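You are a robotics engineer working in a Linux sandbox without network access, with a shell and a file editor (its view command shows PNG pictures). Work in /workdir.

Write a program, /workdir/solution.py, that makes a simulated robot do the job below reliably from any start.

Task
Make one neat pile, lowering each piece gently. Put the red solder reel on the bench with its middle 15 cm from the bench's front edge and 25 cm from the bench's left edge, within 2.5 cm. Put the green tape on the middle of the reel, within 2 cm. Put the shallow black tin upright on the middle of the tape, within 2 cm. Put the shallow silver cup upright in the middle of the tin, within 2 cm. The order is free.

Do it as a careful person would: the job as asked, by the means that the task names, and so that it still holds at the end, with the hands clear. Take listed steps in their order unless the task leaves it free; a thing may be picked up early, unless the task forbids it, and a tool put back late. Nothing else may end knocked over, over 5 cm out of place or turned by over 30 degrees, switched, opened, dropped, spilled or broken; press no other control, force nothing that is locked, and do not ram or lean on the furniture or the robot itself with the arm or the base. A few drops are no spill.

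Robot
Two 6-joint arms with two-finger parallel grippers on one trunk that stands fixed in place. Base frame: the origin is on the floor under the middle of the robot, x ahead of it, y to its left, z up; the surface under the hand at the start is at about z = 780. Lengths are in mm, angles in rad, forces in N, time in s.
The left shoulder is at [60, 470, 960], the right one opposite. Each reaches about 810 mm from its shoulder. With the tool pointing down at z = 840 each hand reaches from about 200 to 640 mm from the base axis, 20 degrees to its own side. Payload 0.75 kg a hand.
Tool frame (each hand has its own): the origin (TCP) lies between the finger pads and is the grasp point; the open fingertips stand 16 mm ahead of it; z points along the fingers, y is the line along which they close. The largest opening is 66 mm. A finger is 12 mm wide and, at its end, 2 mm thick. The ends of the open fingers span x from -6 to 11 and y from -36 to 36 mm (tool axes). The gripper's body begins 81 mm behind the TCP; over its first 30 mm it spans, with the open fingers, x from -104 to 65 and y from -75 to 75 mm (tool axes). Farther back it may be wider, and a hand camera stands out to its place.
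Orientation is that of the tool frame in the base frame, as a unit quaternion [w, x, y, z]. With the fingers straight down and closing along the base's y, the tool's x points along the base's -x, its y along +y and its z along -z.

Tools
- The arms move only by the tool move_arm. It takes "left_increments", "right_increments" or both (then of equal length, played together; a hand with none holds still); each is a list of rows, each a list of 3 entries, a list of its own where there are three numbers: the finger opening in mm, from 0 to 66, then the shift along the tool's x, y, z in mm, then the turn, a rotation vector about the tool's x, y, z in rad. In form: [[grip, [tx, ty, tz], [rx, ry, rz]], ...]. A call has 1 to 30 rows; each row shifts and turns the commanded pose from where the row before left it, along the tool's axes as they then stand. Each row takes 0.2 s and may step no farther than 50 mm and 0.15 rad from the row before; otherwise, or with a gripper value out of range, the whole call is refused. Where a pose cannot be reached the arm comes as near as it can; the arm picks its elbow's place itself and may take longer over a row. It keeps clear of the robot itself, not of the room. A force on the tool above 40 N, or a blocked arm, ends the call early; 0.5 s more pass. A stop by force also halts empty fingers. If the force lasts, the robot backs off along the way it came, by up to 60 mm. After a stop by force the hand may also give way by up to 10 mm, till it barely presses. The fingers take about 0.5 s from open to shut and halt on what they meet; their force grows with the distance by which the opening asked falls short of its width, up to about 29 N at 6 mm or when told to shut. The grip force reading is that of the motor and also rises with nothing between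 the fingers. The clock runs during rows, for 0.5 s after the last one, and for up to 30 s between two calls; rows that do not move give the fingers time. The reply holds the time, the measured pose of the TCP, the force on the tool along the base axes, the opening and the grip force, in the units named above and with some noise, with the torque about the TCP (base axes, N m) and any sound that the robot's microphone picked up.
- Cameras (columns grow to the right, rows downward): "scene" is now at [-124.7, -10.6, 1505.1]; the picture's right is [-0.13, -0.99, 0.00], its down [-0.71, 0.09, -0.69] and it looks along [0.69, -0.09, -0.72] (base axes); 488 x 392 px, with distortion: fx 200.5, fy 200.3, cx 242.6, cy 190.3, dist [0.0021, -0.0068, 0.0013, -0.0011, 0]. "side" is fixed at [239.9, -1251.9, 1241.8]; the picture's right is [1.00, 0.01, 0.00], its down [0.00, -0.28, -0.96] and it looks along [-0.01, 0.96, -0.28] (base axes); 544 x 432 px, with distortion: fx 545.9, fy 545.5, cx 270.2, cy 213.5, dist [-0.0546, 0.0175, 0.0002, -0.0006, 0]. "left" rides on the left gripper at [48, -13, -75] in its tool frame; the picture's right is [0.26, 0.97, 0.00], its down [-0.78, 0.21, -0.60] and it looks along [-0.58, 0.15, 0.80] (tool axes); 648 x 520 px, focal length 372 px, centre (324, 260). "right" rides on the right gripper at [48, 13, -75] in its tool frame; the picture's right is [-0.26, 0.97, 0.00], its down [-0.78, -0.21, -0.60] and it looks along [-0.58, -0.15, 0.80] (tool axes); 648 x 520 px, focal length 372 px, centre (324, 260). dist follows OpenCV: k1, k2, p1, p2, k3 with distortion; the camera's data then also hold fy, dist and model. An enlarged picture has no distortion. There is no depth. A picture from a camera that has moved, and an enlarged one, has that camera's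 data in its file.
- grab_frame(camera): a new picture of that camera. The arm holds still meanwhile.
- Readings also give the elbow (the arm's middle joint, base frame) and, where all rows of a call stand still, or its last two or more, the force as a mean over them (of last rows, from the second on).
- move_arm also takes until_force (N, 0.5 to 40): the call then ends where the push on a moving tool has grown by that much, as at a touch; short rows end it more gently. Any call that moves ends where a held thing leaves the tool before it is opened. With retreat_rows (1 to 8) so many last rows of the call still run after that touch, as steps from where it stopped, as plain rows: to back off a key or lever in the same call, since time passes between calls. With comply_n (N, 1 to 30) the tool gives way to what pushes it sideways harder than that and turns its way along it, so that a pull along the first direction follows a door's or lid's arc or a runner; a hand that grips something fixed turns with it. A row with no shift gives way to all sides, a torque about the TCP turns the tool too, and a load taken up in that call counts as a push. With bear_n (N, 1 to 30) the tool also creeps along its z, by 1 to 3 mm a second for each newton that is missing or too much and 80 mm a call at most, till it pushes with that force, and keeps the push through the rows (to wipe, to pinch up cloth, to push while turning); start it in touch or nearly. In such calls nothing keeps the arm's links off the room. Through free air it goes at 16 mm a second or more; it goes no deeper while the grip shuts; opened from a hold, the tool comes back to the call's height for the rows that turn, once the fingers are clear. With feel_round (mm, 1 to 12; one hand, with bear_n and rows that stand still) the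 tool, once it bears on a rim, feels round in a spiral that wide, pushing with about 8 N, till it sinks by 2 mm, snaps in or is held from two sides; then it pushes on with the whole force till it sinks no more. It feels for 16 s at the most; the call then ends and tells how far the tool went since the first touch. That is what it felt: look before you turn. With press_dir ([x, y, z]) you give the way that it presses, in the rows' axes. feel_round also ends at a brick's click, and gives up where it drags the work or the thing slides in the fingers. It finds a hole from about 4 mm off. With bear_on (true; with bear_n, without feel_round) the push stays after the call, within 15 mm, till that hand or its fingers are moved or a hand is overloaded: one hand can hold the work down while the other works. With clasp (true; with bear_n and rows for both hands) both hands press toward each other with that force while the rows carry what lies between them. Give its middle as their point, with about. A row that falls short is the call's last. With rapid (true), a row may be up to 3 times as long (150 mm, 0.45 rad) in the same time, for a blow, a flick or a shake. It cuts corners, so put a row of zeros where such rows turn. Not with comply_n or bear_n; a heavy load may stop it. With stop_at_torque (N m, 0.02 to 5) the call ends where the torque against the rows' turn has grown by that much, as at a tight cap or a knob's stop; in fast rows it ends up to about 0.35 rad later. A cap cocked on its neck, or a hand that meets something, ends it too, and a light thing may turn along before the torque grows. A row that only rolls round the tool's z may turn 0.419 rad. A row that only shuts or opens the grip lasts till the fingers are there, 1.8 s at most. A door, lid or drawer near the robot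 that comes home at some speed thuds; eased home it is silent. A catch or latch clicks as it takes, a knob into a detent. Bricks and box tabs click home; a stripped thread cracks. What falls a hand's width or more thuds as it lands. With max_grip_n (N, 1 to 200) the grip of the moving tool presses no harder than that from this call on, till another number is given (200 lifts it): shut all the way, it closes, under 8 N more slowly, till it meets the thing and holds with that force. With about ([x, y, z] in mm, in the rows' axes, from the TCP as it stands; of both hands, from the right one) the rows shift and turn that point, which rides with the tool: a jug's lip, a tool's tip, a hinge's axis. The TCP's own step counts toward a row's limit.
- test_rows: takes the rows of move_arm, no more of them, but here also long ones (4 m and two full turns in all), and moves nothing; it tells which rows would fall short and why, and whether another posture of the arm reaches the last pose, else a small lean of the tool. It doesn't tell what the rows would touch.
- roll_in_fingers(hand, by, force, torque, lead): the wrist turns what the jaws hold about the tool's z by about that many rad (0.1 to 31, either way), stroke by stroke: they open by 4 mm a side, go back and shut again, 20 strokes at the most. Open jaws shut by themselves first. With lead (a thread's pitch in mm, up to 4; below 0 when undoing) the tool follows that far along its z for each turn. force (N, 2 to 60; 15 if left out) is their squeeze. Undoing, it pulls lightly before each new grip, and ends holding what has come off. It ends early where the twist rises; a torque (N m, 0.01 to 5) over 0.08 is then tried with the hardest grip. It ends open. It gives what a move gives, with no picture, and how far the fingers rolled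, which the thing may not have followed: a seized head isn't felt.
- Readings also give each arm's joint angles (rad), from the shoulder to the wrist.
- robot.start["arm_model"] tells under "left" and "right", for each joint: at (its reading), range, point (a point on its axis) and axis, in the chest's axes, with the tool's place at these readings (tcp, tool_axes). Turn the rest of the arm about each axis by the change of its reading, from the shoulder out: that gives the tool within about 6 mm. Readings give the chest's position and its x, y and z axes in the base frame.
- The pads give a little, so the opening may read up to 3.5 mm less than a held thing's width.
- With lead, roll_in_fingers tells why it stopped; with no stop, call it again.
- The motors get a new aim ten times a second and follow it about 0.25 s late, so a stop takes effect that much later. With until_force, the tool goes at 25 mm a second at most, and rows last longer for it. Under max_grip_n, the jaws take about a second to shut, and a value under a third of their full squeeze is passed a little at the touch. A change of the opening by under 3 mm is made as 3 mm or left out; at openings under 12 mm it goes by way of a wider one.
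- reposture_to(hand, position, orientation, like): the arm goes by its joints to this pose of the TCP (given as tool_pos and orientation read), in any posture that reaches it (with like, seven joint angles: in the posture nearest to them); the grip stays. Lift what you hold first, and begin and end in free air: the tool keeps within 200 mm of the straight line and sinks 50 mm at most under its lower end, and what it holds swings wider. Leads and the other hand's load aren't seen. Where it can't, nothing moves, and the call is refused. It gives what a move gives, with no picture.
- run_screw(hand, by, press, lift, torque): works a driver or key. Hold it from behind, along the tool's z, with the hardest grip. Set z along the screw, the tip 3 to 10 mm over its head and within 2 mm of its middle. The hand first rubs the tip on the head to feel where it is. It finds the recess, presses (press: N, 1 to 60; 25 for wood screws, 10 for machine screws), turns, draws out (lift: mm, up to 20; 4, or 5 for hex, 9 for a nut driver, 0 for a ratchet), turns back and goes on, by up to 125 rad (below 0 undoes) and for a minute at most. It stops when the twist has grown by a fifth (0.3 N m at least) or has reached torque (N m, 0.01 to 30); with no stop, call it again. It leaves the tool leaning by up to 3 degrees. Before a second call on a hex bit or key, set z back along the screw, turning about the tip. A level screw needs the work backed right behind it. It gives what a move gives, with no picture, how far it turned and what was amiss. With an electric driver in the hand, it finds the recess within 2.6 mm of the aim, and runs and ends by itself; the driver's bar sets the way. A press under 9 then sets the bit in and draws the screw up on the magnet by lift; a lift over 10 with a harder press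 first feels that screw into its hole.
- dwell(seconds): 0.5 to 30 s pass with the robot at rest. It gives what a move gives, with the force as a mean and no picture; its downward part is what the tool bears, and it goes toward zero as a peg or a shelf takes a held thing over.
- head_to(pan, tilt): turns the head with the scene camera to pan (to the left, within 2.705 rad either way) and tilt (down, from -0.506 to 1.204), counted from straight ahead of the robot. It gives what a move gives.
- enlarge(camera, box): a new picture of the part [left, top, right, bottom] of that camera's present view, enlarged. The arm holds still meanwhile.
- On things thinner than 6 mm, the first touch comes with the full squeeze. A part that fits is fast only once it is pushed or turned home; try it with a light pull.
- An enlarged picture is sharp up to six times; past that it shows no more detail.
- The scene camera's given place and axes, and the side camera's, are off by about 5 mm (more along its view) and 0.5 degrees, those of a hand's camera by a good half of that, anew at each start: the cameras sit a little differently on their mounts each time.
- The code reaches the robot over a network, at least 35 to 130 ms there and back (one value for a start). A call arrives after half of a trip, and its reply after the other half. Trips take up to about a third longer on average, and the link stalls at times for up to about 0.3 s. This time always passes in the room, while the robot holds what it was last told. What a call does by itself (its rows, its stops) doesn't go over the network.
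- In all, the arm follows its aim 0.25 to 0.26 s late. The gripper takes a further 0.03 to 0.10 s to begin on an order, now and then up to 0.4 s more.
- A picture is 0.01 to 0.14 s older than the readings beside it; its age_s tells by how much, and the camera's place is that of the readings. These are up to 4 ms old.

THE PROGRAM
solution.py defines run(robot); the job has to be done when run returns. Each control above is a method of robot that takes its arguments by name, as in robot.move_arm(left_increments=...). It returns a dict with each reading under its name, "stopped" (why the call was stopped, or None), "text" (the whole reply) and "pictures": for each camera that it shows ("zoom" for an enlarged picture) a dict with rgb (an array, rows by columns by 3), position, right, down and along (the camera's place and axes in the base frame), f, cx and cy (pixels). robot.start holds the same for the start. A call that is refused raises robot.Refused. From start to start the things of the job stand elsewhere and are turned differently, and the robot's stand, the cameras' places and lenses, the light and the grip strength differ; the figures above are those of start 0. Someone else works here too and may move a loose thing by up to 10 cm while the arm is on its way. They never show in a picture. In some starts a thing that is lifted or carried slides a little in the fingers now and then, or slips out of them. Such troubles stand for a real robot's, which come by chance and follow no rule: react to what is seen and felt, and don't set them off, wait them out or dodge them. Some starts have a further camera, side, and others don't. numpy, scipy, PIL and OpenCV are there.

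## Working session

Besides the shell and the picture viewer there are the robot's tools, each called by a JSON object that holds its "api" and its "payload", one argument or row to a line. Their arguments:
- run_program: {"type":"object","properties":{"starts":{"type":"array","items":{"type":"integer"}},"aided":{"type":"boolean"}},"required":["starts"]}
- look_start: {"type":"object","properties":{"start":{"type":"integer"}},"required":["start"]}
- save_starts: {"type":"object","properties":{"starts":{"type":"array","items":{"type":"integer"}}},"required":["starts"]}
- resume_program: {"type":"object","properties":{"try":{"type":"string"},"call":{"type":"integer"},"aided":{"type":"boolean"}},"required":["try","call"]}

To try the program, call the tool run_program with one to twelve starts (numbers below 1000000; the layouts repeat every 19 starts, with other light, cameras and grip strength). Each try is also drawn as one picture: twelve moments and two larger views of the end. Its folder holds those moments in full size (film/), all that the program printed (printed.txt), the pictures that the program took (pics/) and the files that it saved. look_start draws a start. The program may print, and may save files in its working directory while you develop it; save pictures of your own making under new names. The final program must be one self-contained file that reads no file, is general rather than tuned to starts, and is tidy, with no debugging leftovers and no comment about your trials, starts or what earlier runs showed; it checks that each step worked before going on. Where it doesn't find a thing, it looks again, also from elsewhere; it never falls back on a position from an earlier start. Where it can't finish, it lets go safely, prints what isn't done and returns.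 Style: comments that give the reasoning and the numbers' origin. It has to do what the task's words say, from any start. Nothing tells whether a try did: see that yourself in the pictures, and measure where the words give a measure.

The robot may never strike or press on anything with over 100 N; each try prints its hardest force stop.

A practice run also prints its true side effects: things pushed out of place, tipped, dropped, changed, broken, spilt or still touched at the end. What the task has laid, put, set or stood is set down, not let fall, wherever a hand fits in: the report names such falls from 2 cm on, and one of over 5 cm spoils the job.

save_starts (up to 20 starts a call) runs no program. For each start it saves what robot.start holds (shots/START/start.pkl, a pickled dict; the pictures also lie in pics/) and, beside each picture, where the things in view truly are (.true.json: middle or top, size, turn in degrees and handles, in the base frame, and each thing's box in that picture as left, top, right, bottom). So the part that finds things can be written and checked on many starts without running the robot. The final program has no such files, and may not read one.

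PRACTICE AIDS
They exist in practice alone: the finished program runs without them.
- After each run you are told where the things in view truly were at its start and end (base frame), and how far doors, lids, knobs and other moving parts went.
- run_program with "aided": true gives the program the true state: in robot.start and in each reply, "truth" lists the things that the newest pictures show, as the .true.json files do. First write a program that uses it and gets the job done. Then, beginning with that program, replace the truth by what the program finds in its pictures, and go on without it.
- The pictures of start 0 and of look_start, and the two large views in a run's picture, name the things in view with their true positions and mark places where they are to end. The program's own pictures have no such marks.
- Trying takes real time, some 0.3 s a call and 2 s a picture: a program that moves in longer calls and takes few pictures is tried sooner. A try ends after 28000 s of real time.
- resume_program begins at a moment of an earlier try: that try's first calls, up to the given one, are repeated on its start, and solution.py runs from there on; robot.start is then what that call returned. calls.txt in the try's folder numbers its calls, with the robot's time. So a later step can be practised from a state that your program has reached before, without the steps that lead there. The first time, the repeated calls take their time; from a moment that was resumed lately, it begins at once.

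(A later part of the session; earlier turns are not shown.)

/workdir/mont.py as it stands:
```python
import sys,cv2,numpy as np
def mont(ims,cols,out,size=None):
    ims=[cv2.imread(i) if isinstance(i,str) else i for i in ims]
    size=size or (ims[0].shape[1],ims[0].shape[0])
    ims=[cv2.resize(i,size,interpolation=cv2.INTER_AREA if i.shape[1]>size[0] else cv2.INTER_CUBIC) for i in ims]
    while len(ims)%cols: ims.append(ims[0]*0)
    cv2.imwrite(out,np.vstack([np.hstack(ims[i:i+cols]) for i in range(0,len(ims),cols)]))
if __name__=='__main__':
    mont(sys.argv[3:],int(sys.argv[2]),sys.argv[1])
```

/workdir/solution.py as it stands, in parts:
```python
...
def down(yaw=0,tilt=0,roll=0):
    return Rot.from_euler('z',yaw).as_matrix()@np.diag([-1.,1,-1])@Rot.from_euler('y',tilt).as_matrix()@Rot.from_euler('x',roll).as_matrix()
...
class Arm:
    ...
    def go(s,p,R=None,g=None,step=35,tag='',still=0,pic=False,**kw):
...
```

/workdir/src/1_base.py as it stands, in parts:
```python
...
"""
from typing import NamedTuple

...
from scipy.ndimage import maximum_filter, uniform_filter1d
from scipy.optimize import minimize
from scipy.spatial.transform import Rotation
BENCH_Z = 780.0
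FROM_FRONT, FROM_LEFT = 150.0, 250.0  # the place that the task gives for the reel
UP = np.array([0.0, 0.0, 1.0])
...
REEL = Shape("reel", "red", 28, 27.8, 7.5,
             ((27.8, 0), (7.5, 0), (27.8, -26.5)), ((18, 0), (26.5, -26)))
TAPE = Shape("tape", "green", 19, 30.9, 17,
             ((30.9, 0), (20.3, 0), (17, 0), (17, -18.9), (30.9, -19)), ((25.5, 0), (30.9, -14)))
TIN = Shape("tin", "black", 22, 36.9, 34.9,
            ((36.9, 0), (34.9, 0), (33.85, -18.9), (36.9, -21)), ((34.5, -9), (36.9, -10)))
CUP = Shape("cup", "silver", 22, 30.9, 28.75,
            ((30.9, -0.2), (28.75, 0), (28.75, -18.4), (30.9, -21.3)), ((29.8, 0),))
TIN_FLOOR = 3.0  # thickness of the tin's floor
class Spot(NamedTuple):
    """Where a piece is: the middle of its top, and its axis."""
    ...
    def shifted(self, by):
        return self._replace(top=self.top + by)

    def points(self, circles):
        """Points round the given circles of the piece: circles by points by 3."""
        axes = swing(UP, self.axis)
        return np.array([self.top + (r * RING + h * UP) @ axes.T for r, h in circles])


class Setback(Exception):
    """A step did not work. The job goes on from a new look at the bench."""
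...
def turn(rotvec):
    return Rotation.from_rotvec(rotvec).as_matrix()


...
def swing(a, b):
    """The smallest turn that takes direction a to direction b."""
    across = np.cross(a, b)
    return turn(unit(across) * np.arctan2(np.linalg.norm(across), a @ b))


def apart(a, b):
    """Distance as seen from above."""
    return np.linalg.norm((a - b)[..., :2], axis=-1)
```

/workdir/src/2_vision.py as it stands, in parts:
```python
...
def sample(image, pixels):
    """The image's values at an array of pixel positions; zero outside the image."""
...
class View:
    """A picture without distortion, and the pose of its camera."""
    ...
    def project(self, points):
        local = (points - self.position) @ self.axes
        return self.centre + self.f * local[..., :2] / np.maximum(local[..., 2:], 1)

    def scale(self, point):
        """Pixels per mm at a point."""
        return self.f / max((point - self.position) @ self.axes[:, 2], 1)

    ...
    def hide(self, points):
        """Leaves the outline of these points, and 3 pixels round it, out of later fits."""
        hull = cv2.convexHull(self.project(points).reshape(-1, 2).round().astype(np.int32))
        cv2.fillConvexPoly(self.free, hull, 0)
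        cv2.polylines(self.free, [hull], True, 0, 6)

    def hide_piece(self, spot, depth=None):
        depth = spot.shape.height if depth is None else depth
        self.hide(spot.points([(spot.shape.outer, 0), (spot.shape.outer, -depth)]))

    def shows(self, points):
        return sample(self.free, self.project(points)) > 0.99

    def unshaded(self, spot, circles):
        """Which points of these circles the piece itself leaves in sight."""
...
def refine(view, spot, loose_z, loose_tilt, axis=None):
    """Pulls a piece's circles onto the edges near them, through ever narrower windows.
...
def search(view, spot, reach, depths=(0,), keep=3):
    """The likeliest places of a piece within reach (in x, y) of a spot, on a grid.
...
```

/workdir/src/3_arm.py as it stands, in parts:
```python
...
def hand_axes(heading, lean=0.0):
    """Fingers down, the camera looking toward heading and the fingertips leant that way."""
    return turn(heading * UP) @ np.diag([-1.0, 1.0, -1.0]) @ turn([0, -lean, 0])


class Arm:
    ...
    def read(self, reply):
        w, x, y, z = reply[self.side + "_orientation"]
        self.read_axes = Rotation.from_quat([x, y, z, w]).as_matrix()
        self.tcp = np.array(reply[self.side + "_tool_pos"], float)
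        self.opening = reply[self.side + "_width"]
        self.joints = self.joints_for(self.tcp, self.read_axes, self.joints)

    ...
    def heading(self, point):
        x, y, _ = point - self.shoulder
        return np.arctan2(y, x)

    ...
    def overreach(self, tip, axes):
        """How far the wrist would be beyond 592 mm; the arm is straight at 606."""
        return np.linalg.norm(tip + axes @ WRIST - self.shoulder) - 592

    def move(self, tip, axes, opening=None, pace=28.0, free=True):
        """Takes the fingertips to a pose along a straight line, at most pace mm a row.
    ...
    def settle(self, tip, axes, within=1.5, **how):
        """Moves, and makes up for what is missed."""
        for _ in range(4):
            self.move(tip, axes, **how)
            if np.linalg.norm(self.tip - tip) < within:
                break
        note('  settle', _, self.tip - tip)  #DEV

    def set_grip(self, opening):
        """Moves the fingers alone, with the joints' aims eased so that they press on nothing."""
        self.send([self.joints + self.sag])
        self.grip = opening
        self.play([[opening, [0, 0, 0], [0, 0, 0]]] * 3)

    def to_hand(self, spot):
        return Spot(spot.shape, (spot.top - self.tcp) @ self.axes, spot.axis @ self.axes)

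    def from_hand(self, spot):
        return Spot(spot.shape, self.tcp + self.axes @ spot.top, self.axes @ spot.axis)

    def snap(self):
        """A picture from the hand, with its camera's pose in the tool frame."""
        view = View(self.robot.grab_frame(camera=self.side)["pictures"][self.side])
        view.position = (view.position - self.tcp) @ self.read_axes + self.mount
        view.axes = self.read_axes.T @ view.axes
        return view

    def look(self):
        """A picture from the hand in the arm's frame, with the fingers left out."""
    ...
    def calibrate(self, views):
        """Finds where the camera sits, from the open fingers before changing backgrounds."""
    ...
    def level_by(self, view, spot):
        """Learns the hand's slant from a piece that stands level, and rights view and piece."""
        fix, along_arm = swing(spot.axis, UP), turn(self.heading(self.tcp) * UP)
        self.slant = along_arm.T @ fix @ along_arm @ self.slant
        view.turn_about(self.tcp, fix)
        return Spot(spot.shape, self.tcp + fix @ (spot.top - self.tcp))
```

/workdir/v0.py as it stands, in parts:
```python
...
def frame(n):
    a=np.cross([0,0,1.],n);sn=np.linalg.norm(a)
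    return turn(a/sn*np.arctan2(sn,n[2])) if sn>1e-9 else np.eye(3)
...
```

View /workdir/start0/pics/000_left.png

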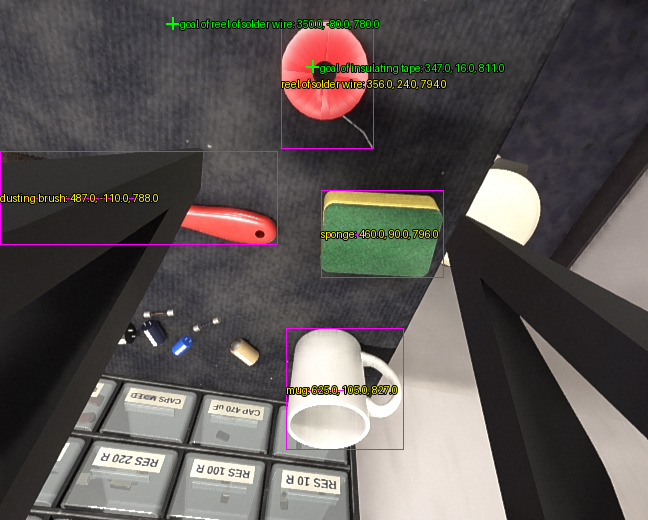

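```bash
cd /workdir && cat > src/4_head.py <<'E'


# ---------------------------------------------------------------- the bench, seen from the head

PILE = (REEL, TAPE, TIN, CUP)
WORK_AREA = np.array([380.0, -60.0, BENCH_Z])  # the middle of what the two hands reach
CLUTTER_HEIGHT = 35.0  # the sponge, the highest of the other things within reach


def resting(shape, point, level=BENCH_Z):
    """A piece that stands at a point's x and y with its foot at this level."""
    return Spot(shape, np.array([point[0], point[1], level + shape.height]))


def seat(support, shape):
    """The level at which a support bears a piece: its top, or its floor if that fits in."""
    if support.shape is TIN and shape.outer < TIN.inner:
        return support.foot[2] + TIN_FLOOR
    return support.top[2]


class Bench:
    """What the head camera has seen: the pieces, what each rests on, and the other things."""

    def __init__(self, robot):
        self.robot = robot
        robot.head_to(pan=-0.1, tilt=0.95)  # looks at the work area
        self.whole = View(robot.grab_frame(camera="scene")["pictures"]["scene"])
        self.spots, self.under, self.views = {}, {}, []

    def view(self, point, half):
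        """An enlarged picture reaching half mm to each side of a point."""
        for middle, size, view in self.views:
            if size == half and np.abs(self.whole.project(point) - middle).max() < 8:
                return view
        middle, limits = self.whole.project(point), np.array(self.whole.rgb.shape[1::-1])
        span = np.minimum(half * self.whole.scale(point) * np.array([1, 0.8]), limits / 2)
        inside = np.clip(middle, span, limits - span)
        box = [int(edge) for edge in (*(inside - span), *(inside + span))]
        view = View(self.robot.enlarge(camera="scene", box=box)["pictures"]["zoom"])
        self.views.append((middle, half, view))
        return view

    def guesses(self, shape):
        """Where to look for a piece: where it was, then all over the bench in ever other views."""
        if shape in self.spots:
            yield self.spots[shape]
        for shift, half in (((0, 0), 420), ((0, -260), 300), ((0, 220), 300), ((170, 0), 420)):
            middle = WORK_AREA + [*shift, 0]
            yield from search(self.view(middle, half), resting(shape, middle), (200, half),
                              depths=(0, -50) if self.spots else (0,))

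    def confirm(self, guess, found):
        """Looks closely at a guess, leaving out the pieces found so far."""
        view = copy.copy(self.view(guess.top, 150))
        view.free = view.free.copy()
        for other in found.values():
            view.hide_piece(other, 0 if (other.shape, guess.shape) == (CUP, TIN) else None)
        return find(view, guess, 20, 10, 0.02)

    def survey(self):
        """Finds the pieces anew, from the top of the pile down. The hands must be parked."""
        self.views, found = [], {}
        for shape in PILE[::-1]:
            spot = next(filter(None, (self.confirm(g, found) for g in self.guesses(shape))), None)
            if spot is None:
                raise Setback(f"the {shape.name} is not in sight")
            found[shape] = spot
        # A picture gives the line of sight far better than the distance along it. That
        # distance comes from what the piece rests on.
        self.spots, self.under = {}, {}
        for shape in PILE:
            sight = found[shape].top - self.whole.position
            for support in sorted(self.spots.values(), key=lambda s: -s.top[2]) + [None]:
                level = BENCH_Z if support is None else seat(support, shape)
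                top = found[shape].top + sight * (level + shape.height - found[shape].top[2]) / sight[2]
                if support is None or apart(top, support.top) < support.shape.outer:
                    self.spots[shape] = Spot(shape, top, found[shape].axis)
                    self.under[shape] = support and support.shape
                    break
            note('survey', shape.name, self.spots[shape].top, 'dz', round(found[shape].top[2] - top[2]), 'tilt', round(found[shape].tilt * 57.3), 'on', support and support.shape.name, 'true', truth(shape))  #DEV
        self.map_clutter()

    def map_clutter(self):
        """Lists the points of the bench that are too bright or too coloured to be its mat."""
        view = self.view(WORK_AREA, 420)
        grid = WORK_AREA + np.mgrid[-200:260:3, -450:450:3, 0:1].reshape(3, -1).T
        for spot in self.spots.values():
            view.hide(spot.points([(spot.shape.outer + 4, 0), (spot.shape.outer + 4, BENCH_Z - spot.top[2])]))
        grid = grid[view.shows(grid)]
        view.free[3:-3, 3:-3] = 1
        colours = sample(view.rgb, view.project(grid))
        self.clutter = grid[colours.max(axis=1) > 1.7 * np.median(colours) + 10]

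    def room(self, points, without):
        """How far each point is, seen from above, from all but the pieces named."""
        room = np.full(len(points), 200.0)
        if len(self.clutter):
            room = cKDTree(self.clutter[:, :2]).query(points[:, :2])[0]
        for shape, spot in self.spots.items():
            if shape not in without:
                room = np.minimum(room, apart(points, spot.top) - shape.outer)
        return room

    def highest_on_way(self, start, end, width, without):
        """The top of the highest thing within width of a straight way."""
        way = np.linspace(start, end, 60)
        tops = [spot.top[2] for shape, spot in self.spots.items()
                if shape not in without and apart(way, spot.top).min() < width + shape.outer]
        cluttered = self.room(way, PILE).min() < width
        return max(tops + [BENCH_Z + CLUTTER_HEIGHT * cluttered])
E
cat > src/5_job.py <<'E'


# ---------------------------------------------------------------- moving one piece

class Hold(NamedTuple):
    """How a piece is taken."""
    radius: float   # from its axis to the middle between the fingers
    depth: float    # of the fingertips under its top
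    opening: float  # on the way in
    release: float  # on the way out


# Only the reel is narrow enough to be taken across; the others are taken by their wall.
# The cup is held high and let go narrowly, since the outer finger follows it into the tin.
HOLDS = {REEL: Hold(0, 17, 66, 66), TAPE: Hold(24, 13, 34, 28),
         TIN: Hold(35.9, 14, 26, 20), CUP: Hold(29.8, 10, 26, 8)}
PARKS = {"left": (np.array([330.0, 330.0, 1005.0]), hand_axes(-0.5)),
         "right": (np.array([330.0, -480.0, 1005.0]), hand_axes(0.0))}


class Transfer:
    """Takes one piece from where the head saw it to a target, with one hand."""

    def __init__(self, bench, arm, piece, target, support, swivel, lean, side):
        self.bench, self.arm, self.piece, self.target = bench, arm, piece, target
        self.support, self.lean, self.side = support, lean, side
        self.shape, self.hold = piece.shape, HOLDS[piece.shape]
        self.axes = hand_axes(arm.heading(piece.top) + swivel, lean)
        self.end_axes = hand_axes(arm.heading(target.top), lean)
        # The cheapest way is within reach, leans and swivels least and has room for the fingers.
        tip = self.tip_on(piece, self.axes)
        outer = self.hold.opening / 2 + 4
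        fingers = tip + np.array([(x, y, 0) for x in (-10, 10) for y in (-outer, outer)]) @ self.axes.T
        lack = max(0, 15 - bench.room(fingers, [self.shape]).min())
        beyond = max(arm.overreach(tip, self.axes),
                     arm.overreach(self.tip_on(target, self.end_axes), self.end_axes)) + 17
        self.reaches = beyond < 8
        self.cost = 20 * lean + 3 * abs(swivel) + lack + max(beyond, 0) + 0.5 * (side != (1 if arm.side == "left" else -1))

    def tip_on(self, spot, axes):
        """Where the fingertips are when they hold a piece at this spot."""
        return spot.top - self.side * self.hold.radius * axes[:, 1] - self.hold.depth * spot.axis

    def over(self, spot, height):
        """The fingertips' place on the way to a grasp, at a height over the piece's top."""
        return self.tip_on(spot, self.axes) + (height + self.hold.depth) * UP

    def sight(self, spot, reach, loose_z, loose_tilt):
        view = self.arm.look()
        seen = find(view, spot, reach, loose_z, loose_tilt)
        if seen is None:
            raise Setback(f"the {self.shape.name} is not where it was seen")
        note('  sight', seen.top - spot.top, 'tilt', round(seen.tilt * 57.3, 1))  #DEV
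        return self.arm.level_by(view, seen) if loose_tilt > 0.02 else seen

    def pick(self):
        """Comes down on the piece with a look at each height, since it may be moved meanwhile."""
        arm, spot = self.arm, self.piece.shifted(self.arm.offset)
        # From back along the fingers and a little nearer, all of the piece is in the picture.
        arm.move(spot.top + self.axes @ [20, 0, -90], self.axes, self.hold.opening)
        spot = self.sight(spot, 45, 8, 0.07)
        arm.move(self.over(spot, 0) - 35 * self.axes[:, 2], self.axes)
        spot = self.sight(spot, 12, 4, 0.03)
        arm.settle(self.over(spot, 8), self.axes, 2.5, pace=12)
        spot = self.sight(spot, 6, 2, 0.01)
        if apart(arm.tip, self.over(spot, 8)) > 1.5:
            arm.settle(self.over(spot, 8), self.axes)
        arm.settle(self.tip_on(spot, self.axes), self.axes, 2.5, pace=5)
        spot = self.sight(spot, 6, 2, 0.01)
        arm.offset = spot.top - self.piece.top
        note('  at grasp', arm.to_hand(spot).top, 'offset', arm.offset)  #DEV
        arm.held = arm.to_hand(spot)
        arm.set_grip(0)
        note('  shut', arm.opening, arm.to_hand(spot).top)  #DEV
        # Shutting draws the piece to the middle between the fingers.
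        arm.held.top[1] = self.side * self.hold.radius

    def check_hold(self):
        """Sees how the piece sits in the fingers now. Returns the picture, without that piece."""
        view = self.arm.look()
        seen = find(view, self.arm.from_hand(self.arm.held), 8, 4, 0.1)
        if seen is None:
            raise Setback(f"the {self.shape.name} is not in the fingers")
        self.arm.held = self.arm.to_hand(seen)
        note('  held', self.arm.held.top, self.arm.held.axis * 57.3, self.arm.opening, 'true', truth(self.shape))  #DEV
        view.hide_piece(seen)
        return view

    def pose_for(self, foot, axes):
        """The hand's pose, near these axes, that has the held piece level with its foot there."""
        held = self.arm.held
        axes = swing(axes @ held.axis, UP) @ axes
        return foot - axes @ (held.foot - TIP), axes

    def carry(self):
        """Lifts the piece and takes it, no higher than need be, to just over its target."""
        arm = self.arm
        start = arm.from_hand(arm.held).foot
        arm.move(arm.tip + 16 * UP, self.axes, pace=8, free=False)
        self.check_hold()
        if arm.from_hand(arm.held).foot[2] < start[2] + 5:
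            raise Setback(f"the {self.shape.name} did not come up with the hand")
        end = self.target.foot + arm.offset
        level = self.bench.highest_on_way(self.piece.top, self.target.top, self.shape.outer + 20,
                                          [self.shape]) + arm.offset[2] + 18
        start[2] = end[2] = max(level, start[2] + 16)
        if level > arm.from_hand(arm.held).foot[2] + 5:
            arm.move(*self.pose_for(start, self.axes), pace=15)
        if self.support is None:
            arm.move(*self.pose_for(end, self.end_axes), pace=20)
            self.check_hold()
            return self.target.foot + arm.offset
        # The held piece hides what is under it, so the support is looked at from beside.
        aside = self.end_axes @ [-10, self.side * (self.shape.outer + self.support.shape.outer + 3), 0]
        arm.move(*self.pose_for(end + aside * [1, 1, 0], self.end_axes), pace=20)
        support = find(self.check_hold(), self.support.shifted(arm.offset), 30, 6, 0.02)
        if support is None:
            raise Setback(f"the {self.support.shape.name} is not where it was seen")
        note('  support', support.top - self.support.top - arm.offset, round(support.tilt * 57.3, 1), 'true', truth(support.shape))  #DEV
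        support = Spot(support.shape, support.top)
        arm.settle(*self.pose_for(support.top + 10 * UP, self.end_axes), 2.5, pace=12)
        for _ in range(4):
            view = self.check_hold()
            if self.shape is not CUP:
                break
            support = find(view, support, 7, 1, 0.005) or support
            miss = support.top - arm.from_hand(arm.held).foot
            note('  miss', miss, 'true', truth(TIN) - truth(CUP))  #DEV
            if np.linalg.norm(miss[:2]) < 1.3 and -miss[2] < 8:
                break
            arm.settle(*self.pose_for(support.top + 5 * UP, self.end_axes), 1.0, pace=5)
        return resting(self.shape, support.top, seat(support, self.shape)).foot

    def set_down(self, foot):
        """Lowers the piece in small steps till the hand no longer follows, and lets go."""
        arm = self.arm
        if self.shape is CUP:
            arm.move(*self.pose_for(foot + 12 * UP, self.end_axes), pace=3, free=False)
            foot = foot + 1.5 * self.side * self.end_axes[:, 1]
        first = 4 if self.support else 10
        if self.shape is CUP:
            arm.move(*self.pose_for(foot + first * UP, self.end_axes), pace=3, free=False)
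        else:
            arm.settle(*self.pose_for(foot + first * UP, self.end_axes), 2.5, pace=6)
        for height in np.arange(first - 3, -20, -3.0):
            arm.move(*self.pose_for(foot + height * UP, self.end_axes), pace=2.5, free=False)
            behind = arm.from_hand(arm.held).foot[2] - foot[2] - height
            arm.look()  #DEV
            note('  lower', height, arm.from_hand(arm.held).foot - foot, 'true', truth(self.shape))  #DEV
            if behind > 5:
                break
        arm.set_grip(self.hold.release)
        arm.held = None
        note('  let go', arm.opening)  #DEV
        arm.move(arm.tip + 30 * UP, arm.axes, pace=6, free=False)
        self.bench.spots[self.shape] = self.target


# ---------------------------------------------------------------- the job

class Job:
    def __init__(self, robot):
        self.arms = [Arm(robot, "left"), Arm(robot, "right")]
        self.bench = Bench(robot)
        self.goal = None

    def prepare(self):
        for arm in self.arms:
            tip, axes = PARKS[arm.side]
            views = [arm.snap()]
            for swivel in (0.4, 0.0):
                arm.move(tip, turn(swivel * UP) @ axes, FULL_OPENING, pace=40)
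                views.append(arm.snap())
            arm.calibrate(views)
            note(arm.side, 'mount', arm.mount)  #DEV

    def park(self):
        for arm in self.arms:
            tip, axes = PARKS[arm.side]
            if np.linalg.norm(arm.tip - tip) > 30:
                if arm.tip[2] < BENCH_Z + 110:
                    arm.move(arm.tip + (BENCH_Z + 120 - arm.tip[2]) * UP, arm.axes)
                arm.move(tip, axes, FULL_OPENING, pace=40)

    def measure_front(self, front):
        """How far the front edge lies along the direction front, in the head camera's frame.

        The robot's own deck can hide that edge from the head. So a hand looks along it and
        measures from the pieces, whose places the head knows.
        """
        before, marks = dict(self.bench.spots), []
        nearest = sorted(before.values(), key=lambda spot: -spot.top @ front)
        for height, spot in itertools.product((170, 130), nearest):
            arm = min(self.arms, key=lambda arm: apart(arm.shoulder, spot.top))
            axes = hand_axes(-np.sign(arm.shoulder[1]) * np.pi / 2)
            arm.move(spot.top + axes @ [35, 0, -height], axes, pace=40)
            view = arm.look()
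            seen = find(view, spot, 50, 8, 0.07)
            if seen:
                seen = arm.level_by(view, seen)
                edge = bench_edge(view, seen.foot, front, 330, 300)
                note('front', spot.shape.name, arm.side, edge, edge and edge[0] + spot.top @ front)  #DEV
                if edge:
                    marks.append((spot, edge[0] + spot.top @ front))
            arm.move(*PARKS[arm.side], pace=40)
            if len(marks) >= 2:
                self.bench.survey()
                values = sorted(value for spot, value in marks
                                if apart(spot.top, self.bench.spots[spot.shape].top) < 3)
                for low, high in zip(values, values[1:]):
                    if high - low < 8:
                        return (low + high) / 2
        raise Setback("the bench's front edge is not in sight")

    def measure_goal(self):
        origin = WORK_AREA + [20, 110, 0]
        edge = bench_edge(self.bench.view(WORK_AREA, 420), origin, np.array([0, 1.0, 0]), 350, 300)
        if edge is None:
            raise Setback("the bench's left edge is not in sight")
        distance, left = edge
        front = np.cross(UP, left)
        self.goal = (origin + (distance + 3 - FROM_LEFT) * left
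                     + (self.measure_front(front) - origin @ front - FROM_FRONT) * front)
        note('goal', self.goal, left, 'true', true_goal())  #DEV

    def plan(self, piece, target, support):
        ways = [Transfer(self.bench, arm, piece, target, support, swivel, lean, side)
                for arm in self.arms for swivel in np.arange(-1.2, 1.3, 0.4)
                for lean in np.arange(0, 0.51, 0.1) for side in (-1, 1)]
        return min((way for way in ways if way.reaches), key=lambda way: way.cost, default=None)

    def next_transfer(self):
        spots, under = self.bench.spots, self.bench.under
        for shape, below in zip(PILE, (None,) + PILE):
            support = spots.get(below)
            target = (resting(shape, self.goal) if support is None
                      else resting(shape, support.top, seat(support, shape)))
            if under[shape] is below and apart(spots[shape].top, target.top) < 12:
                continue
            return self.plan(spots[shape], target, support)

    def work(self):
        self.prepare()
        for _ in range(9):
            try:
                self.park()
                self.bench.survey()
                if self.goal is None:
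                    self.measure_goal()
                transfer = self.next_transfer()
                if transfer is None:
                    print("The pile stands.")
                    return
                note('MOVE', transfer.shape.name, transfer.arm.side, 'lean', transfer.lean, 'side', transfer.side, 'cost', round(transfer.cost, 1))  #DEV
                transfer.pick()
                transfer.set_down(transfer.carry())
            except Setback as setback:
                print(f"Looking again, because {setback}.")
                for arm in self.arms:
                    if arm.held:
                        arm.look()  #DEV
                        note('   true', truth(arm.held.shape), arm.opening)  #DEV
                        arm.set_grip(HOLDS[arm.held.shape].release)
                        arm.held = None


def run(robot):
    Job(robot).work()
E
sed -i 's/^from typing import NamedTuple/import copy\nimport itertools\nfrom typing import NamedTuple/; s/^from scipy.optimize import minimize/from scipy.spatial import cKDTree/' src/1_base.py
cat > dev.py <<'E'


# ---- development wrapper
import pickle, time, traceback
np.set_printoptions(suppress=True, linewidth=200, precision=1)
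LOG, TRUTH, NOTES = [], {}, []
NAMES = {'reel': 'reel of solder wire', 'tape': 'insulating tape', 'tin': 'black parts tin', 'cup': 'tip cleaner cup'}
STATE = {'n': 0, 't': 0}
def note(*a):
    NOTES.append(f"[{STATE['n']}|{STATE['t']:.0f}s] " + ' '.join(str(round(x, 2) if isinstance(x, float) else x) for x in a))
def truth(shape):
    t = TRUTH.get(NAMES[shape.name])
    if t is None: return np.zeros(3)
    c = np.array(t['centre'], float); c[2] = t['foot_top_z'][0]
    if shape is REEL: c -= turn([0, 0, np.radians(t['yaw'])]) @ [10.3, 7.3, 0]
    return c
def true_goal():
    t = TRUTH.get('bench front strip')
    return t and (t['top'][0] + 35, t['top'][1] + 520)
class Spy:
    def __init__(s, robot):
        s.robot = robot; s.start = robot.start; s.Refused = robot.Refused
        TRUTH.update({t['name']: t for t in robot.start.get('truth', [])})
    def __getattr__(s, name):
        def call(**kw):
            r = getattr(s.robot, name)(**kw)
            STATE['n'] += 1; STATE['t'] = r.get('t', STATE['t'])
            TRUTH.update({t['name']: t for t in r.get('truth', [])})
            LOG.append(('call', STATE['n'], name, kw, {k: v for k, v in r.items() if k != 'pictures'}))
            if r.get('stopped') or 'sound' in r.get('text', '') or 'heard' in r.get('text', ''): note('!!', r.get('stopped'), {k: v for k, v in r.items() if 'sound' in k or 'heard' in k})
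            return r
        return call
_find, _run, _edge = find, run, bench_edge
def pack(v):
    return dict(png=cv2.imencode('.png', v.rgb.astype(np.uint8))[1], free=cv2.imencode('.png', (v.free * 255).astype(np.uint8))[1], position=v.position.copy(), axes=v.axes.copy(), f=v.f, centre=v.centre)
def plain(s): return s and (s.shape.name, s.top.copy(), s.axis.copy())
def find(view, spot, *a, **k):
    r = _find(view, spot, *a, **k)
    score = r and refine(view, r, 0.5, 0.003)[1]
    LOG.append(('find', STATE['n'], pack(view), plain(spot), a, k, plain(r), score))
    if r is None or score < 0.55: note('     find', spot.shape.name, score)
    return r
def bench_edge(view, *a):
    r = _edge(view, *a); LOG.append(('edge', STATE['n'], pack(view), a, r)); return r
def run(robot):
    t0 = time.process_time()
    try: _run(Spy(robot))
    except Exception: print(traceback.format_exc()[-900:])
    note('cpu', time.process_time() - t0)
    open('notes.txt', 'w').write('\n'.join(NOTES) + '\n')
    pickle.dump(LOG, open('log.pkl', 'wb'))
E
cat > build.py <<'E'
import sys,glob
s=''.join(open(f).read() for f in sorted(glob.glob('src/*.py')))
if 'final' in sys.argv: s=''.join(l for l in s.splitlines(True) if '#DEV' not in l)
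else: s+=open('dev.py').read()
open('solution.py','w').write(s);compile(s,'solution.py','exec');print(len(s.splitlines()),'lines')
E
python3 build.py
```

```text
974 lines
```

{"api": "run_program", "payload": {
  "starts": [1],
  "aided": true
}}

```text
start 1: the program ran to its end; ended at 241 s after 200 calls; force stops 0; side effects: none; picture: runs/005_start1/film.png
truly, at the start (base frame, mm): reel of solder wire middle [402.0, 79.0, 794.0], turned -113.0 degrees; bench front strip top [365.0, -550.0, 780.0], turned -90.0 degrees; insulating tape middle [282.0, 75.0, 789.0], turned -11.0 degrees; black parts tin middle [387.0, -193.0, 791.0], turned 90.0 degrees; tip cleaner cup middle [280.0, -41.0, 791.0], turned -66.0 degrees; sponge middle [510.0, 140.0, 796.0]; dusting brush middle [537.0, -60.0, 788.0], turned -89.0 degrees; mug middle [675.0, 155.0, 827.0], turned 110.0 degrees; blown glass fuse middle [670.0, 0.0, 783.0], turned -50.0 degrees; bulged brown capacitor middle [698.0, 44.0, 789.0], turned -130.0 degrees; glass fuse middle [666.0, -50.0, 783.0], turned -70.0 degrees; pliers middle [547.0, -289.0, 788.0], turned -106.0 degrees
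truly, at the end (base frame, mm): reel of solder wire middle [400.0, -45.0, 794.0], turned -122.0 degrees; bench front strip top [365.0, -550.0, 780.0], turned -90.0 degrees; insulating tape middle [398.0, -34.0, 817.0], turned -27.0 degrees; black parts tin middle [395.0, -36.0, 838.0], turned 104.0 degrees; tip cleaner cup middle [280.0, -41.0, 791.0], turned -66.0 degrees; green penlight cell middle [540.0, -470.0, 787.0], turned -66.0 degrees; white penlight cell middle [548.0, -532.0, 787.0], turned -138.0 degrees; sponge middle [510.0, 140.0, 796.0]; pliers middle [547.0, -289.0, 788.0], turned -106.0 degrees; cross screwdriver middle [625.0, -515.0, 795.0], turned -107.0 degrees; green timing board middle [580.0, -710.0, 785.0], turned -90.0 degrees; flux brush middle [635.0, -300.0, 788.0], turned -77.0 degrees
truly, parts that move: top drawer chest drawer slides from 0 (shut) to 315 (open) mm: 0 at the start, 0 to 0 on the way, 0 at the end
Looking again, because the reel did not come up with the hand.
Looking again, because the tape is not in sight.
Looking again, because the tape is not in sight.
Looking again, because the tape is not in sight.
Looking again, because the tape is not in sight.
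Looking again, because the tape is not in sight.
```

```bash
cd /workdir && head -150 runs/005_start1/notes.txt | cut -c1-170
```

```text
[7|6s] left mount [-2.3 -0.2  1.8]
[12|14s] right mount [-3.  -0.5 -0.2]
[17|14s] survey reel [397.5  85.6 808. ] dz 7 tilt 0 on None true [399.3  91.3 780. ]
[17|14s] survey tape [280.6  69.7 799. ] dz 4 tilt 0 on None true [282.  75. 780.]
[17|14s] survey tin [ 386.5 -198.9  802. ] dz 2 tilt 0 on None true [ 387. -193.  780.]
[17|14s] survey cup [278.7 -46.4 802. ] dz 0 tilt 1 on None true [280. -41. 780.]
[19|23s] front cup right (np.float64(31.969068904711566), array([-1., -0.,  0.])) -246.69
[22|34s] front tape left (np.float64(32.89490419169212), array([-1. ,  0.1,  0. ])) -247.68
[27|40s] survey reel [397.5  85.6 808. ] dz 7 tilt 0 on None true [399.3  91.3 780. ]
[27|40s] survey tape [280.6  69.7 799. ] dz 4 tilt 1 on None true [282.  75. 780.]
[27|40s] survey tin [ 386.5 -198.9  802. ] dz 2 tilt 0 on None true [ 387. -193.  780.]
[27|40s] survey cup [278.5 -46.3 802. ] dz 0 tilt 1 on None true [280. -41. 780.]
[28|40s] goal [397.2 -36.  780. ] [0. 1. 0.] true (400.0, -30.0)
[28|40s] MOVE reel left lean 0.2 side 1 cost 4.0
[30|45s]   sight [ 4.4  9.  -2.6] tilt 1.0
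[32|47s]   sight [ 1.   2.4 -0.4] tilt 0.5
[33|49s]   settle 0 [ 0.7 -0.5  0.3]
[34|49s]   sight [ 0.2  0.6 -0.4] tilt 0.1
[35|52s]   settle 0 [ 2.2 -0.2  0.7]
[36|52s]   sight [ 0.1  0.2 -0.5] tilt 0.3
[36|52s]   at grasp [ 1.  -1.2  0.2] offset [ 5.2 10.7 -3.6]
[38|55s]   shut 53.1 [ 0.4 -0.6 -0. ]
[40|57s]   held [ 0.3 -0.5  0. ] [-11.1   0.2 -56.2] 53.1 true [396.3  94.3 781. ]
[41|57s]    true [397.3  94.3 782. ] 53.1
[49|65s] survey reel [394.9  88.6 808. ] dz 7 tilt 0 on None true [396.5  94.4 780. ]
[49|65s] survey tape [280.4  69.7 799. ] dz 4 tilt 1 on None true [282.  75. 780.]
[49|65s] survey tin [ 386.5 -198.9  802. ] dz 3 tilt 0 on None true [ 387. -193.  780.]
[49|65s] survey cup [278.6 -46.2 802. ] dz 0 tilt 1 on None true [280. -41. 780.]
[50|65s] MOVE reel left lean 0.2 side 1 cost 4.0
[52|70s]   sight [-2.5 -2.6  1.3] tilt 0.4
[54|72s]   sight [ 2.2  1.7 -0.6] tilt 0.4
[56|75s]   settle 1 [ 0.8 -0.2 -0.3]
[57|75s]   sight [ 0.1  1.3 -0.4] tilt 0.1
[61|80s]   settle 3 [ 0.4 -0.3 -0.2]
[63|84s]   settle 1 [ 0.7  0.6 -0.3]
[64|84s]   sight [-0.2 -0.2 -0.3] tilt 0.4
[64|84s]   at grasp [-0.8 -1.2 -0.7] offset [ 5.  10.6 -3.4]
[66|87s]   shut 52.8 [-0.8 -0.5 -0.5]
[68|88s]   held [-0.6 -0.4 -0.4] [-10.8   0.1 -56.3] 52.8 true [394.5  96.4 789. ]
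[71|93s]   held [-0.7 -0.6 -0.6] [-10.8   0.1 -56.3] 52.8 true [396.3 -30.4 795. ]
[72|95s]   settle 0 [ 0.4  0.4 -0.9]
[74|96s]   lower 7.0 [0.6 0.1 7.5] true [398.3 -30.4 789. ]
[76|98s]   lower 4.0 [ 0.2 -0.7  4.7] true [398.3 -31.4 786. ]
[78|99s]   lower 1.0 [ 0.3 -0.8 -0.1] true [397.3 -31.4 780. ]
[80|101s]   lower -2.0 [ 1.6 -0.4 -1.6] true [399.3 -31.4 780. ]
[82|102s]   lower -5.0 [ 1.9 -0.7 -1.5] true [399.3 -31.4 780. ]
[84|104s]   lower -8.0 [ 2.1 -1.3 -1.6] true [399.3 -32.4 780. ]
[86|107s]   let go 66.0
[93|116s] survey reel [398.6 -38.1 808. ] dz 6 tilt 0 on None true [399.3 -32.4 780. ]
[93|116s] survey tape [280.5  69.7 799. ] dz 4 tilt 1 on None true [282.  75. 780.]
[93|116s] survey tin [ 386.5 -198.9  802. ] dz 2 tilt 0 on None true [ 387. -193.  780.]
[93|116s] survey cup [278.6 -46.2 802. ] dz 0 tilt 1 on None true [280. -41. 780.]
[94|116s] MOVE tape right lean 0.1 side -1 cost 2.0
[97|124s]   sight [ 5.3 -1.3  0.9] tilt 1.1
[99|127s]   sight [1.3 1.1 0. ] tilt 0.2
[100|129s]   settle 0 [-0.6  0.  -0.7]
[101|129s]   sight [ 0.3 -0.  -0.2] tilt 0.2
[102|132s]   settle 0 [ 1.  -0.1  0.1]
[103|132s]   sight [ 0.  0. -0.] tilt 0.1
[103|132s]   at grasp [  1.6 -23.1   3.2] offset [8.  1.6 1.2]
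[105|135s]   shut 12.9 [  1.1 -23.4   1.8]
[107|136s]   held [  1.2 -23.7   2. ] [ -5.4  -0.2 -57. ] 12.5 true [282.  73. 784.]
[110|143s]   held [  1.4 -23.5   1.7] [ -5.6  -0.1 -57. ] 12.5 true [454. -64. 828.]
[110|143s]   support [-4.2 -3.1 -0.8] 0.5 true [399.3 -32.4 780. ]
[111|147s]   settle 0 [-0.6 -1.3  1.1]
[112|147s]   held [  1.5 -23.7   2. ] [ -5.6   0.1 -57. ] 12.5 true [397. -37. 819.]
[114|150s]   settle 1 [0.9 1.3 1.1]
[116|151s]   lower 1.0 [-0.3 -1.1 -0.6] true [396. -37. 808.]
[118|153s]   lower -2.0 [-0.1 -0.  -0.7] true [397. -36. 808.]
[120|154s]   lower -5.0 [ 0.3  0.6 -0.7] true [397. -36. 808.]
[122|157s]   lower -8.0 [ 0.4  1.1 -0.6] true [398. -35. 808.]
[124|159s]   let go 27.7
[130|168s] survey reel [397.4 -38.1 808. ] dz 0 tilt 0 on None true [399.3 -32.4 780. ]
[130|168s] survey tape [397.  -40.1 827. ] dz 6 tilt 1 on reel true [398. -35. 808.]
[130|168s] survey tin [ 386.5 -198.9  802. ] dz 2 tilt 0 on None true [ 387. -193.  780.]
[130|168s] survey cup [278.6 -46.3 802. ] dz 0 tilt 1 on None true [280. -41. 780.]
[131|168s] MOVE tin right lean 0.0 side -1 cost 0.0
[133|174s]   sight [-4.8  0.5 -1.8] tilt 0.7
[135|176s]   sight [3.6 1.4 0.3] tilt 0.9
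[136|178s]   settle 0 [-0.5  2.1 -0.3]
[137|178s]   sight [ 0.  -0.1  0. ] tilt 0.2
[140|182s]   settle 2 [-0.5 -0.1 -0.5]
[142|185s]   settle 1 [1.5 0.5 0.3]
[143|185s]   sight [-0.2 -0.6 -0.2] tilt 0.3
[143|185s]   at grasp [  4.4 -35.7   2.4] offset [ 6.4  2.3 -0.4]
[145|188s]   shut 3.0 [  4.5 -35.6   3.1]
[147|190s]   held [  3.  -36.2   4.6] [  2.   -0.5 -57.3] 3.0 true [ 387. -192.  792.]
[150|195s]   held [  2.7 -35.9   5.3] [  1.8  -1.1 -57.3] 3.0 true [457. -70. 843.]
[150|195s]   support [-1.4 -2.9  1.8] 0.6 true [398. -35. 808.]
[152|200s]   settle 1 [-0.4  0.4 -1.4]
[153|200s]   held [  2.8 -36.    4.9] [  0.8  -1.5 -57.3] 3.0 true [394. -37. 836.]
[154|202s]   settle 0 [-0.2 -0.8 -0.9]
[156|203s]   lower 1.0 [0.7 0.6 4.3] true [395. -36. 832.]
[158|205s]   lower -2.0 [-0.2 -0.8 -1. ] true [394. -38. 827.]
[160|207s]   lower -5.0 [ 1.3  0.3 -1.2] true [395. -36. 827.]
[162|209s]   lower -8.0 [ 1.   1.1 -2.3] true [395. -36. 826.]
[164|211s]   let go 19.8
[169|220s]      find tape None
[171|220s]      find tape None
[176|220s]      find tape None
[178|220s]      find tape None
[183|220s]      find tape None
[189|220s]      find tape None
[195|220s]      find tape None
[197|220s]      find tape None
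[200|220s] cpu 43.72
```

View /workdir/runs/005_start1/film.png

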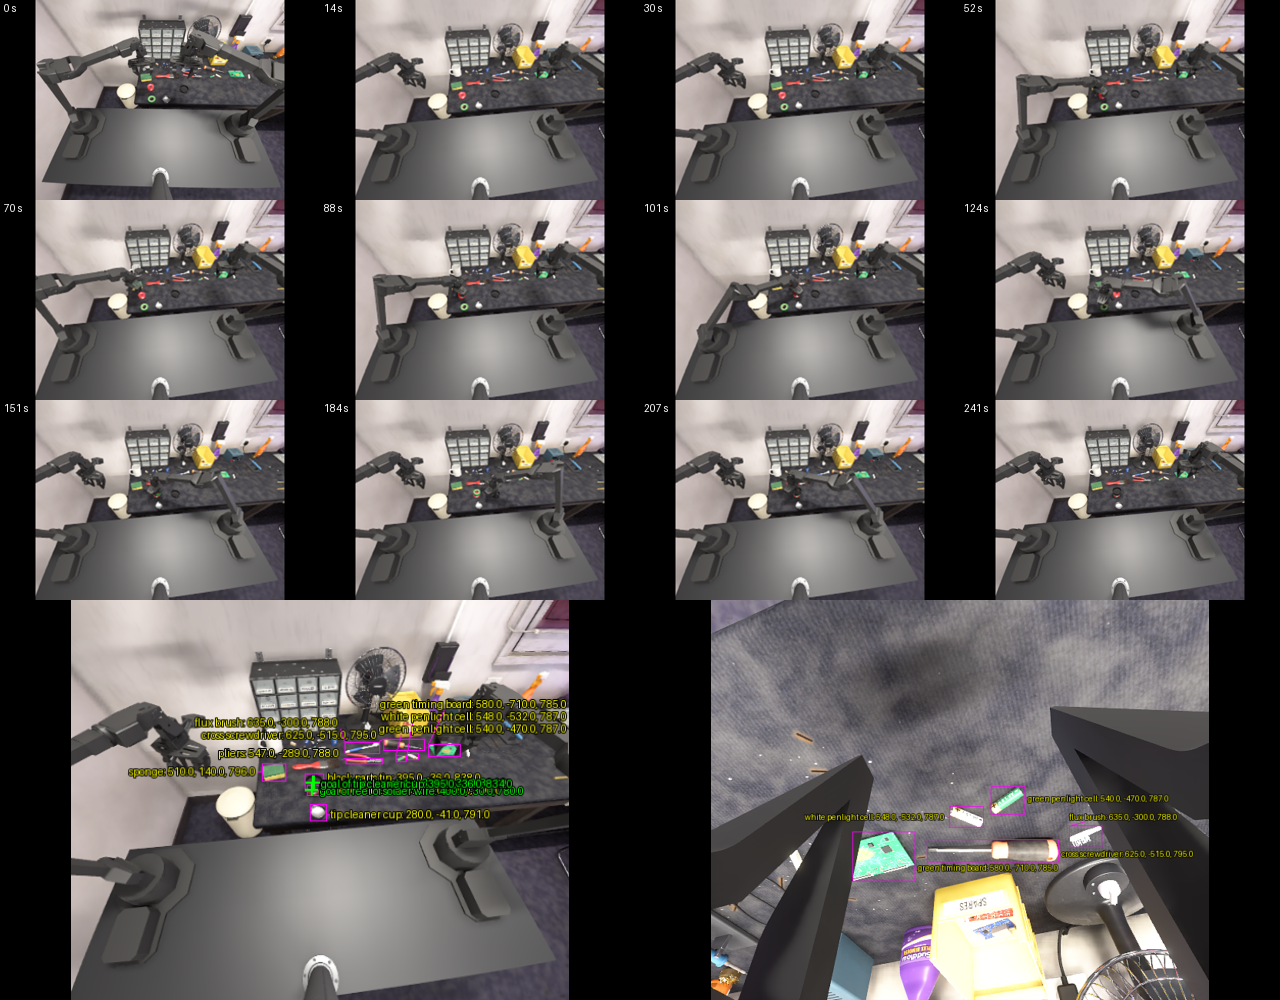

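```bash
cd /workdir && cat > ev.py <<'E'
import pickle,sys,glob,time
exec(''.join(l for f in sorted(glob.glob('/workdir/src/*.py')) for l in open(f) if '#DEV' not in l))
from mont import mont
np.set_printoptions(suppress=True,linewidth=200,precision=1)
SH={s.name:s for s in PILE}
def unpack(d):
    v=View(dict(rgb=cv2.imdecode(d['png'],1),position=d['position'],right=d['axes'][:,0],down=d['axes'][:,1],along=d['axes'][:,2],f=d['f'],cx=d['centre'][0]+.5,cy=d['centre'][1]+.5))
    v.free=cv2.imdecode(d['free'],0).astype(np.float32)/255;return v
def spot(p): return p and Spot(SH[p[0]],p[1],p[2])
def load(run): return pickle.load(open(f'/workdir/runs/{run}/log.pkl','rb'))
def draw(v,spots,label='',crop=None,size=420):
    im=(255*(v.rgb[...,::-1]/255)**.7).astype(np.uint8).copy()
    c,_=cv2.findContours((v.free>0).astype(np.uint8),cv2.RETR_LIST,cv2.CHAIN_APPROX_NONE);cv2.drawContours(im,c,-1,(255,120,0),1)
    if crop is None: m=np.array(im.shape[1::-1])/2;h=m[0]
    else: m=v.project(crop);h=70*v.scale(crop)
    z=size/(2*h);A=np.array([[z,0,size/2-z*m[0]],[0,z,size/2-z*m[1]]]);im=cv2.warpAffine(im,A,(size,size),flags=cv2.INTER_CUBIC)
    for s,col in zip(spots,((0,255,255),(255,0,255),(0,255,0))):
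        if s is None: continue
        P=s.points(s.shape.edges);ok=v.unshaded(s,s.shape.edges)&v.shows(P)
        for p in v.project(P[:,::2][ok[:,::2]]): cv2.circle(im,tuple(np.round((A[:,:2]@p+A[:,2])*8).astype(int)),7,col,-1,cv2.LINE_AA,3)
    cv2.putText(im,label,(4,16),0,.5,(255,255,255),2);cv2.putText(im,label,(4,16),0,.5,(0,0,0),1)
    return im
def show(run,ns,cols=4,crop=True,size=380):
    ims=[draw(unpack(e[2]),[spot(e[6]),None if e[6] else spot(e[3])],f'{e[1]} {e[3][0]} {e[7] and round(e[7],2)}',e[3][1] if crop else None,size) for e in load(run) if e[0]=='find' and e[1] in ns]
    mont(ims,cols,'/workdir/pics/a.png')
if __name__=='__main__': show(sys.argv[1],[int(a) for a in sys.argv[2:] if a!='full'],crop='full' not in sys.argv)
E
python3 ev.py 005_start1 36 103 110 143 150 153 169 170
```

```text
(no output)
```

View /workdir/pics/a.png

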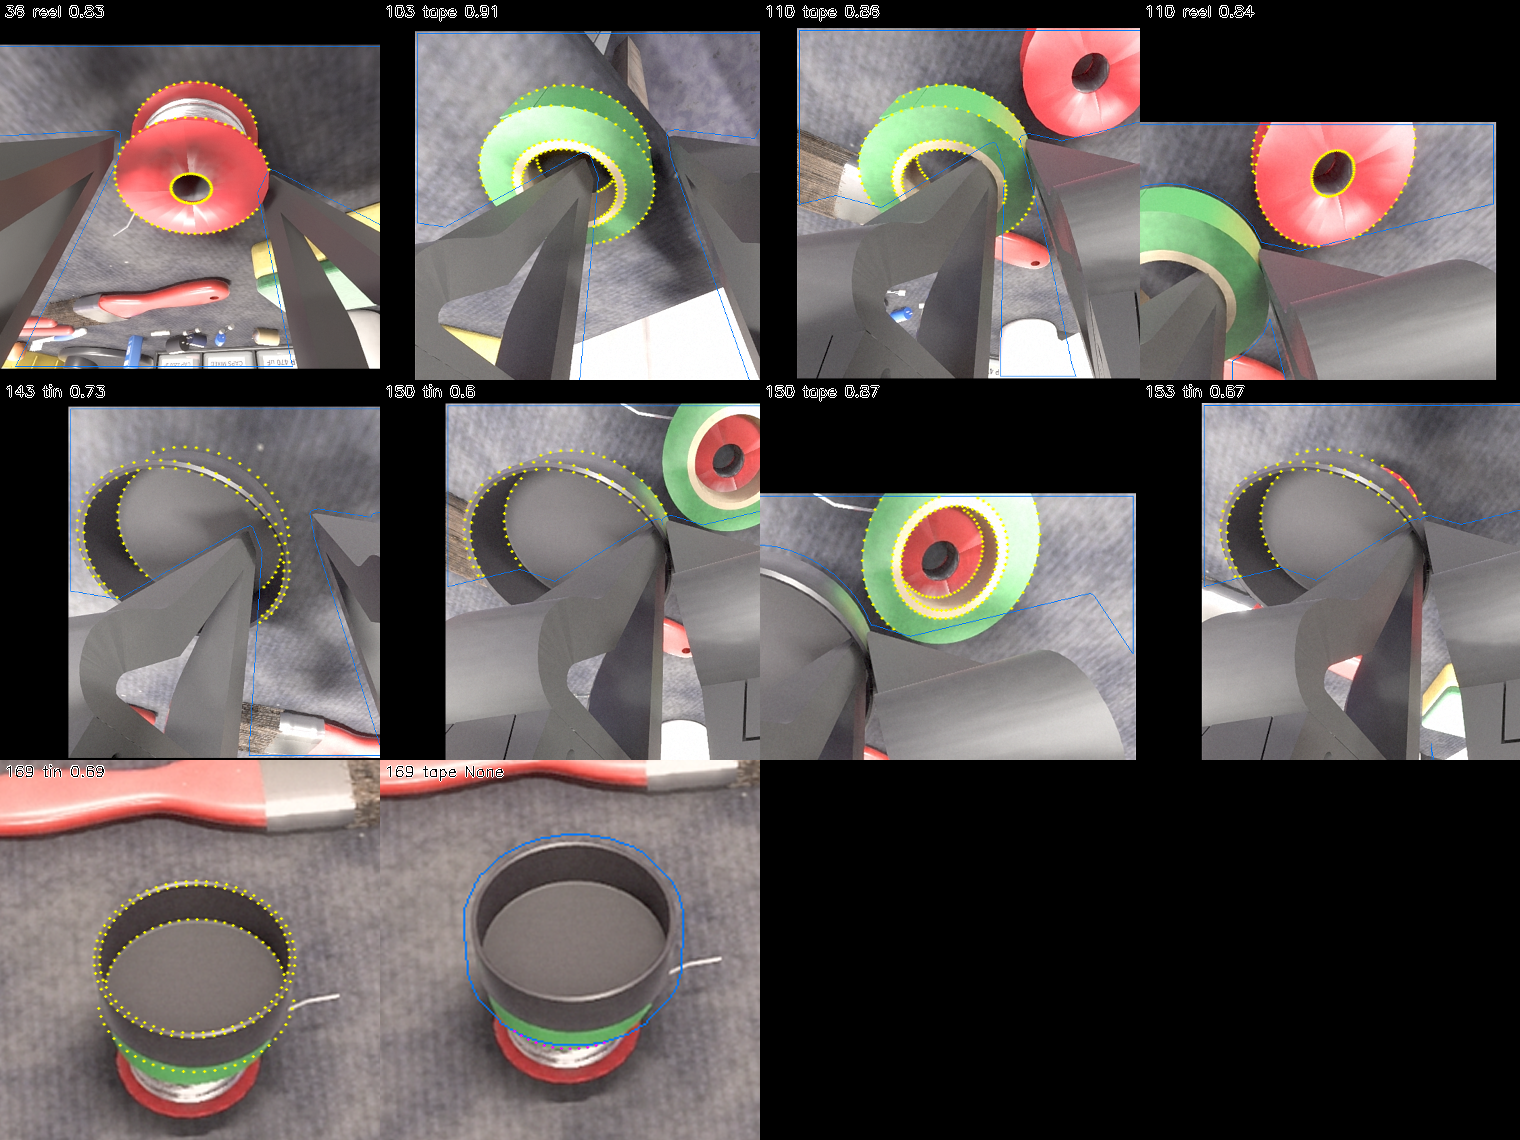

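```bash
cd /workdir && python3 - <<'E'
s=open('src/4_head.py').read()
a=s.index("    def guesses(self, shape):");b=s.index("    def confirm(")
s=s[:a]+s[b:]
a=s.index("    def survey(self):");b=s.index("        # A picture gives the line")
s=s[:a]+'''    def locate(self, shape, found):
        """Looks for a piece where it was, then all over the bench in ever other views."""
        last = self.spots.get(shape)
        spot = last and self.confirm(last, found)
        for shift, half in (((0, 0), 420), ((0, -260), 300), ((0, 220), 300), ((170, 0), 420)):
            if spot:
                break
            middle = WORK_AREA + [*shift, 0]
            guesses = search(self.view(middle, half), resting(shape, middle), (200, half),
                             depths=(0, -50) if last else (0,))
            spot = next(filter(None, (self.confirm(guess, found) for guess in guesses)), None)
            # A piece that shows nowhere is hidden, if a wider one stands at its top's height.
            if not spot and last and any(np.linalg.norm(other.foot - last.top) < 22
                                         for other in found.values()):
                spot = last
        return spot

    def survey(self):
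        """Finds the pieces anew, from the top of the pile down. The hands must be parked."""
        self.views, found = [], {}
        for shape in PILE[::-1]:
            spot = self.locate(shape, found)
            if spot is None:
                raise Setback(f"the {shape.name} is not in sight")
            found[shape] = spot
'''+s[b:]
open('src/4_head.py','w').write(s)
s=open('src/5_job.py').read()
s=s.replace('''        arm.move(arm.tip + 16 * UP, self.axes, pace=8, free=False)
        self.check_hold()
        if arm.from_hand(arm.held).foot[2] < start[2] + 5:
            raise Setback(f"the {self.shape.name} did not come up with the hand")
''','''        self.unloaded_sag = arm.sag
        arm.settle(arm.tip + 16 * UP, self.axes, 5, pace=8)
        self.check_hold()
        if arm.from_hand(arm.held).foot[2] < start[2] + 5:
            raise Setback(f"the {self.shape.name} did not come up with the hand")
''')
s=s.replace("            arm.look()  #DEV\n            note('  lower'","            self.shape is CUP and arm.look()  #DEV\n            note('  lower'")
s=s.replace("        arm.set_grip(self.hold.release)\n        arm.held = None\n        note","        arm.sag = self.unloaded_sag\n        arm.set_grip(self.hold.release)\n        arm.held = None\n        note")
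s=s.replace('''                for arm in self.arms:
                    if arm.held:''','''                note('SETBACK', setback)  #DEV
                for arm in self.arms:
                    if arm.held:''')
open('src/5_job.py','w').write(s)
E
python3 build.py
```

```text
985 lines
```

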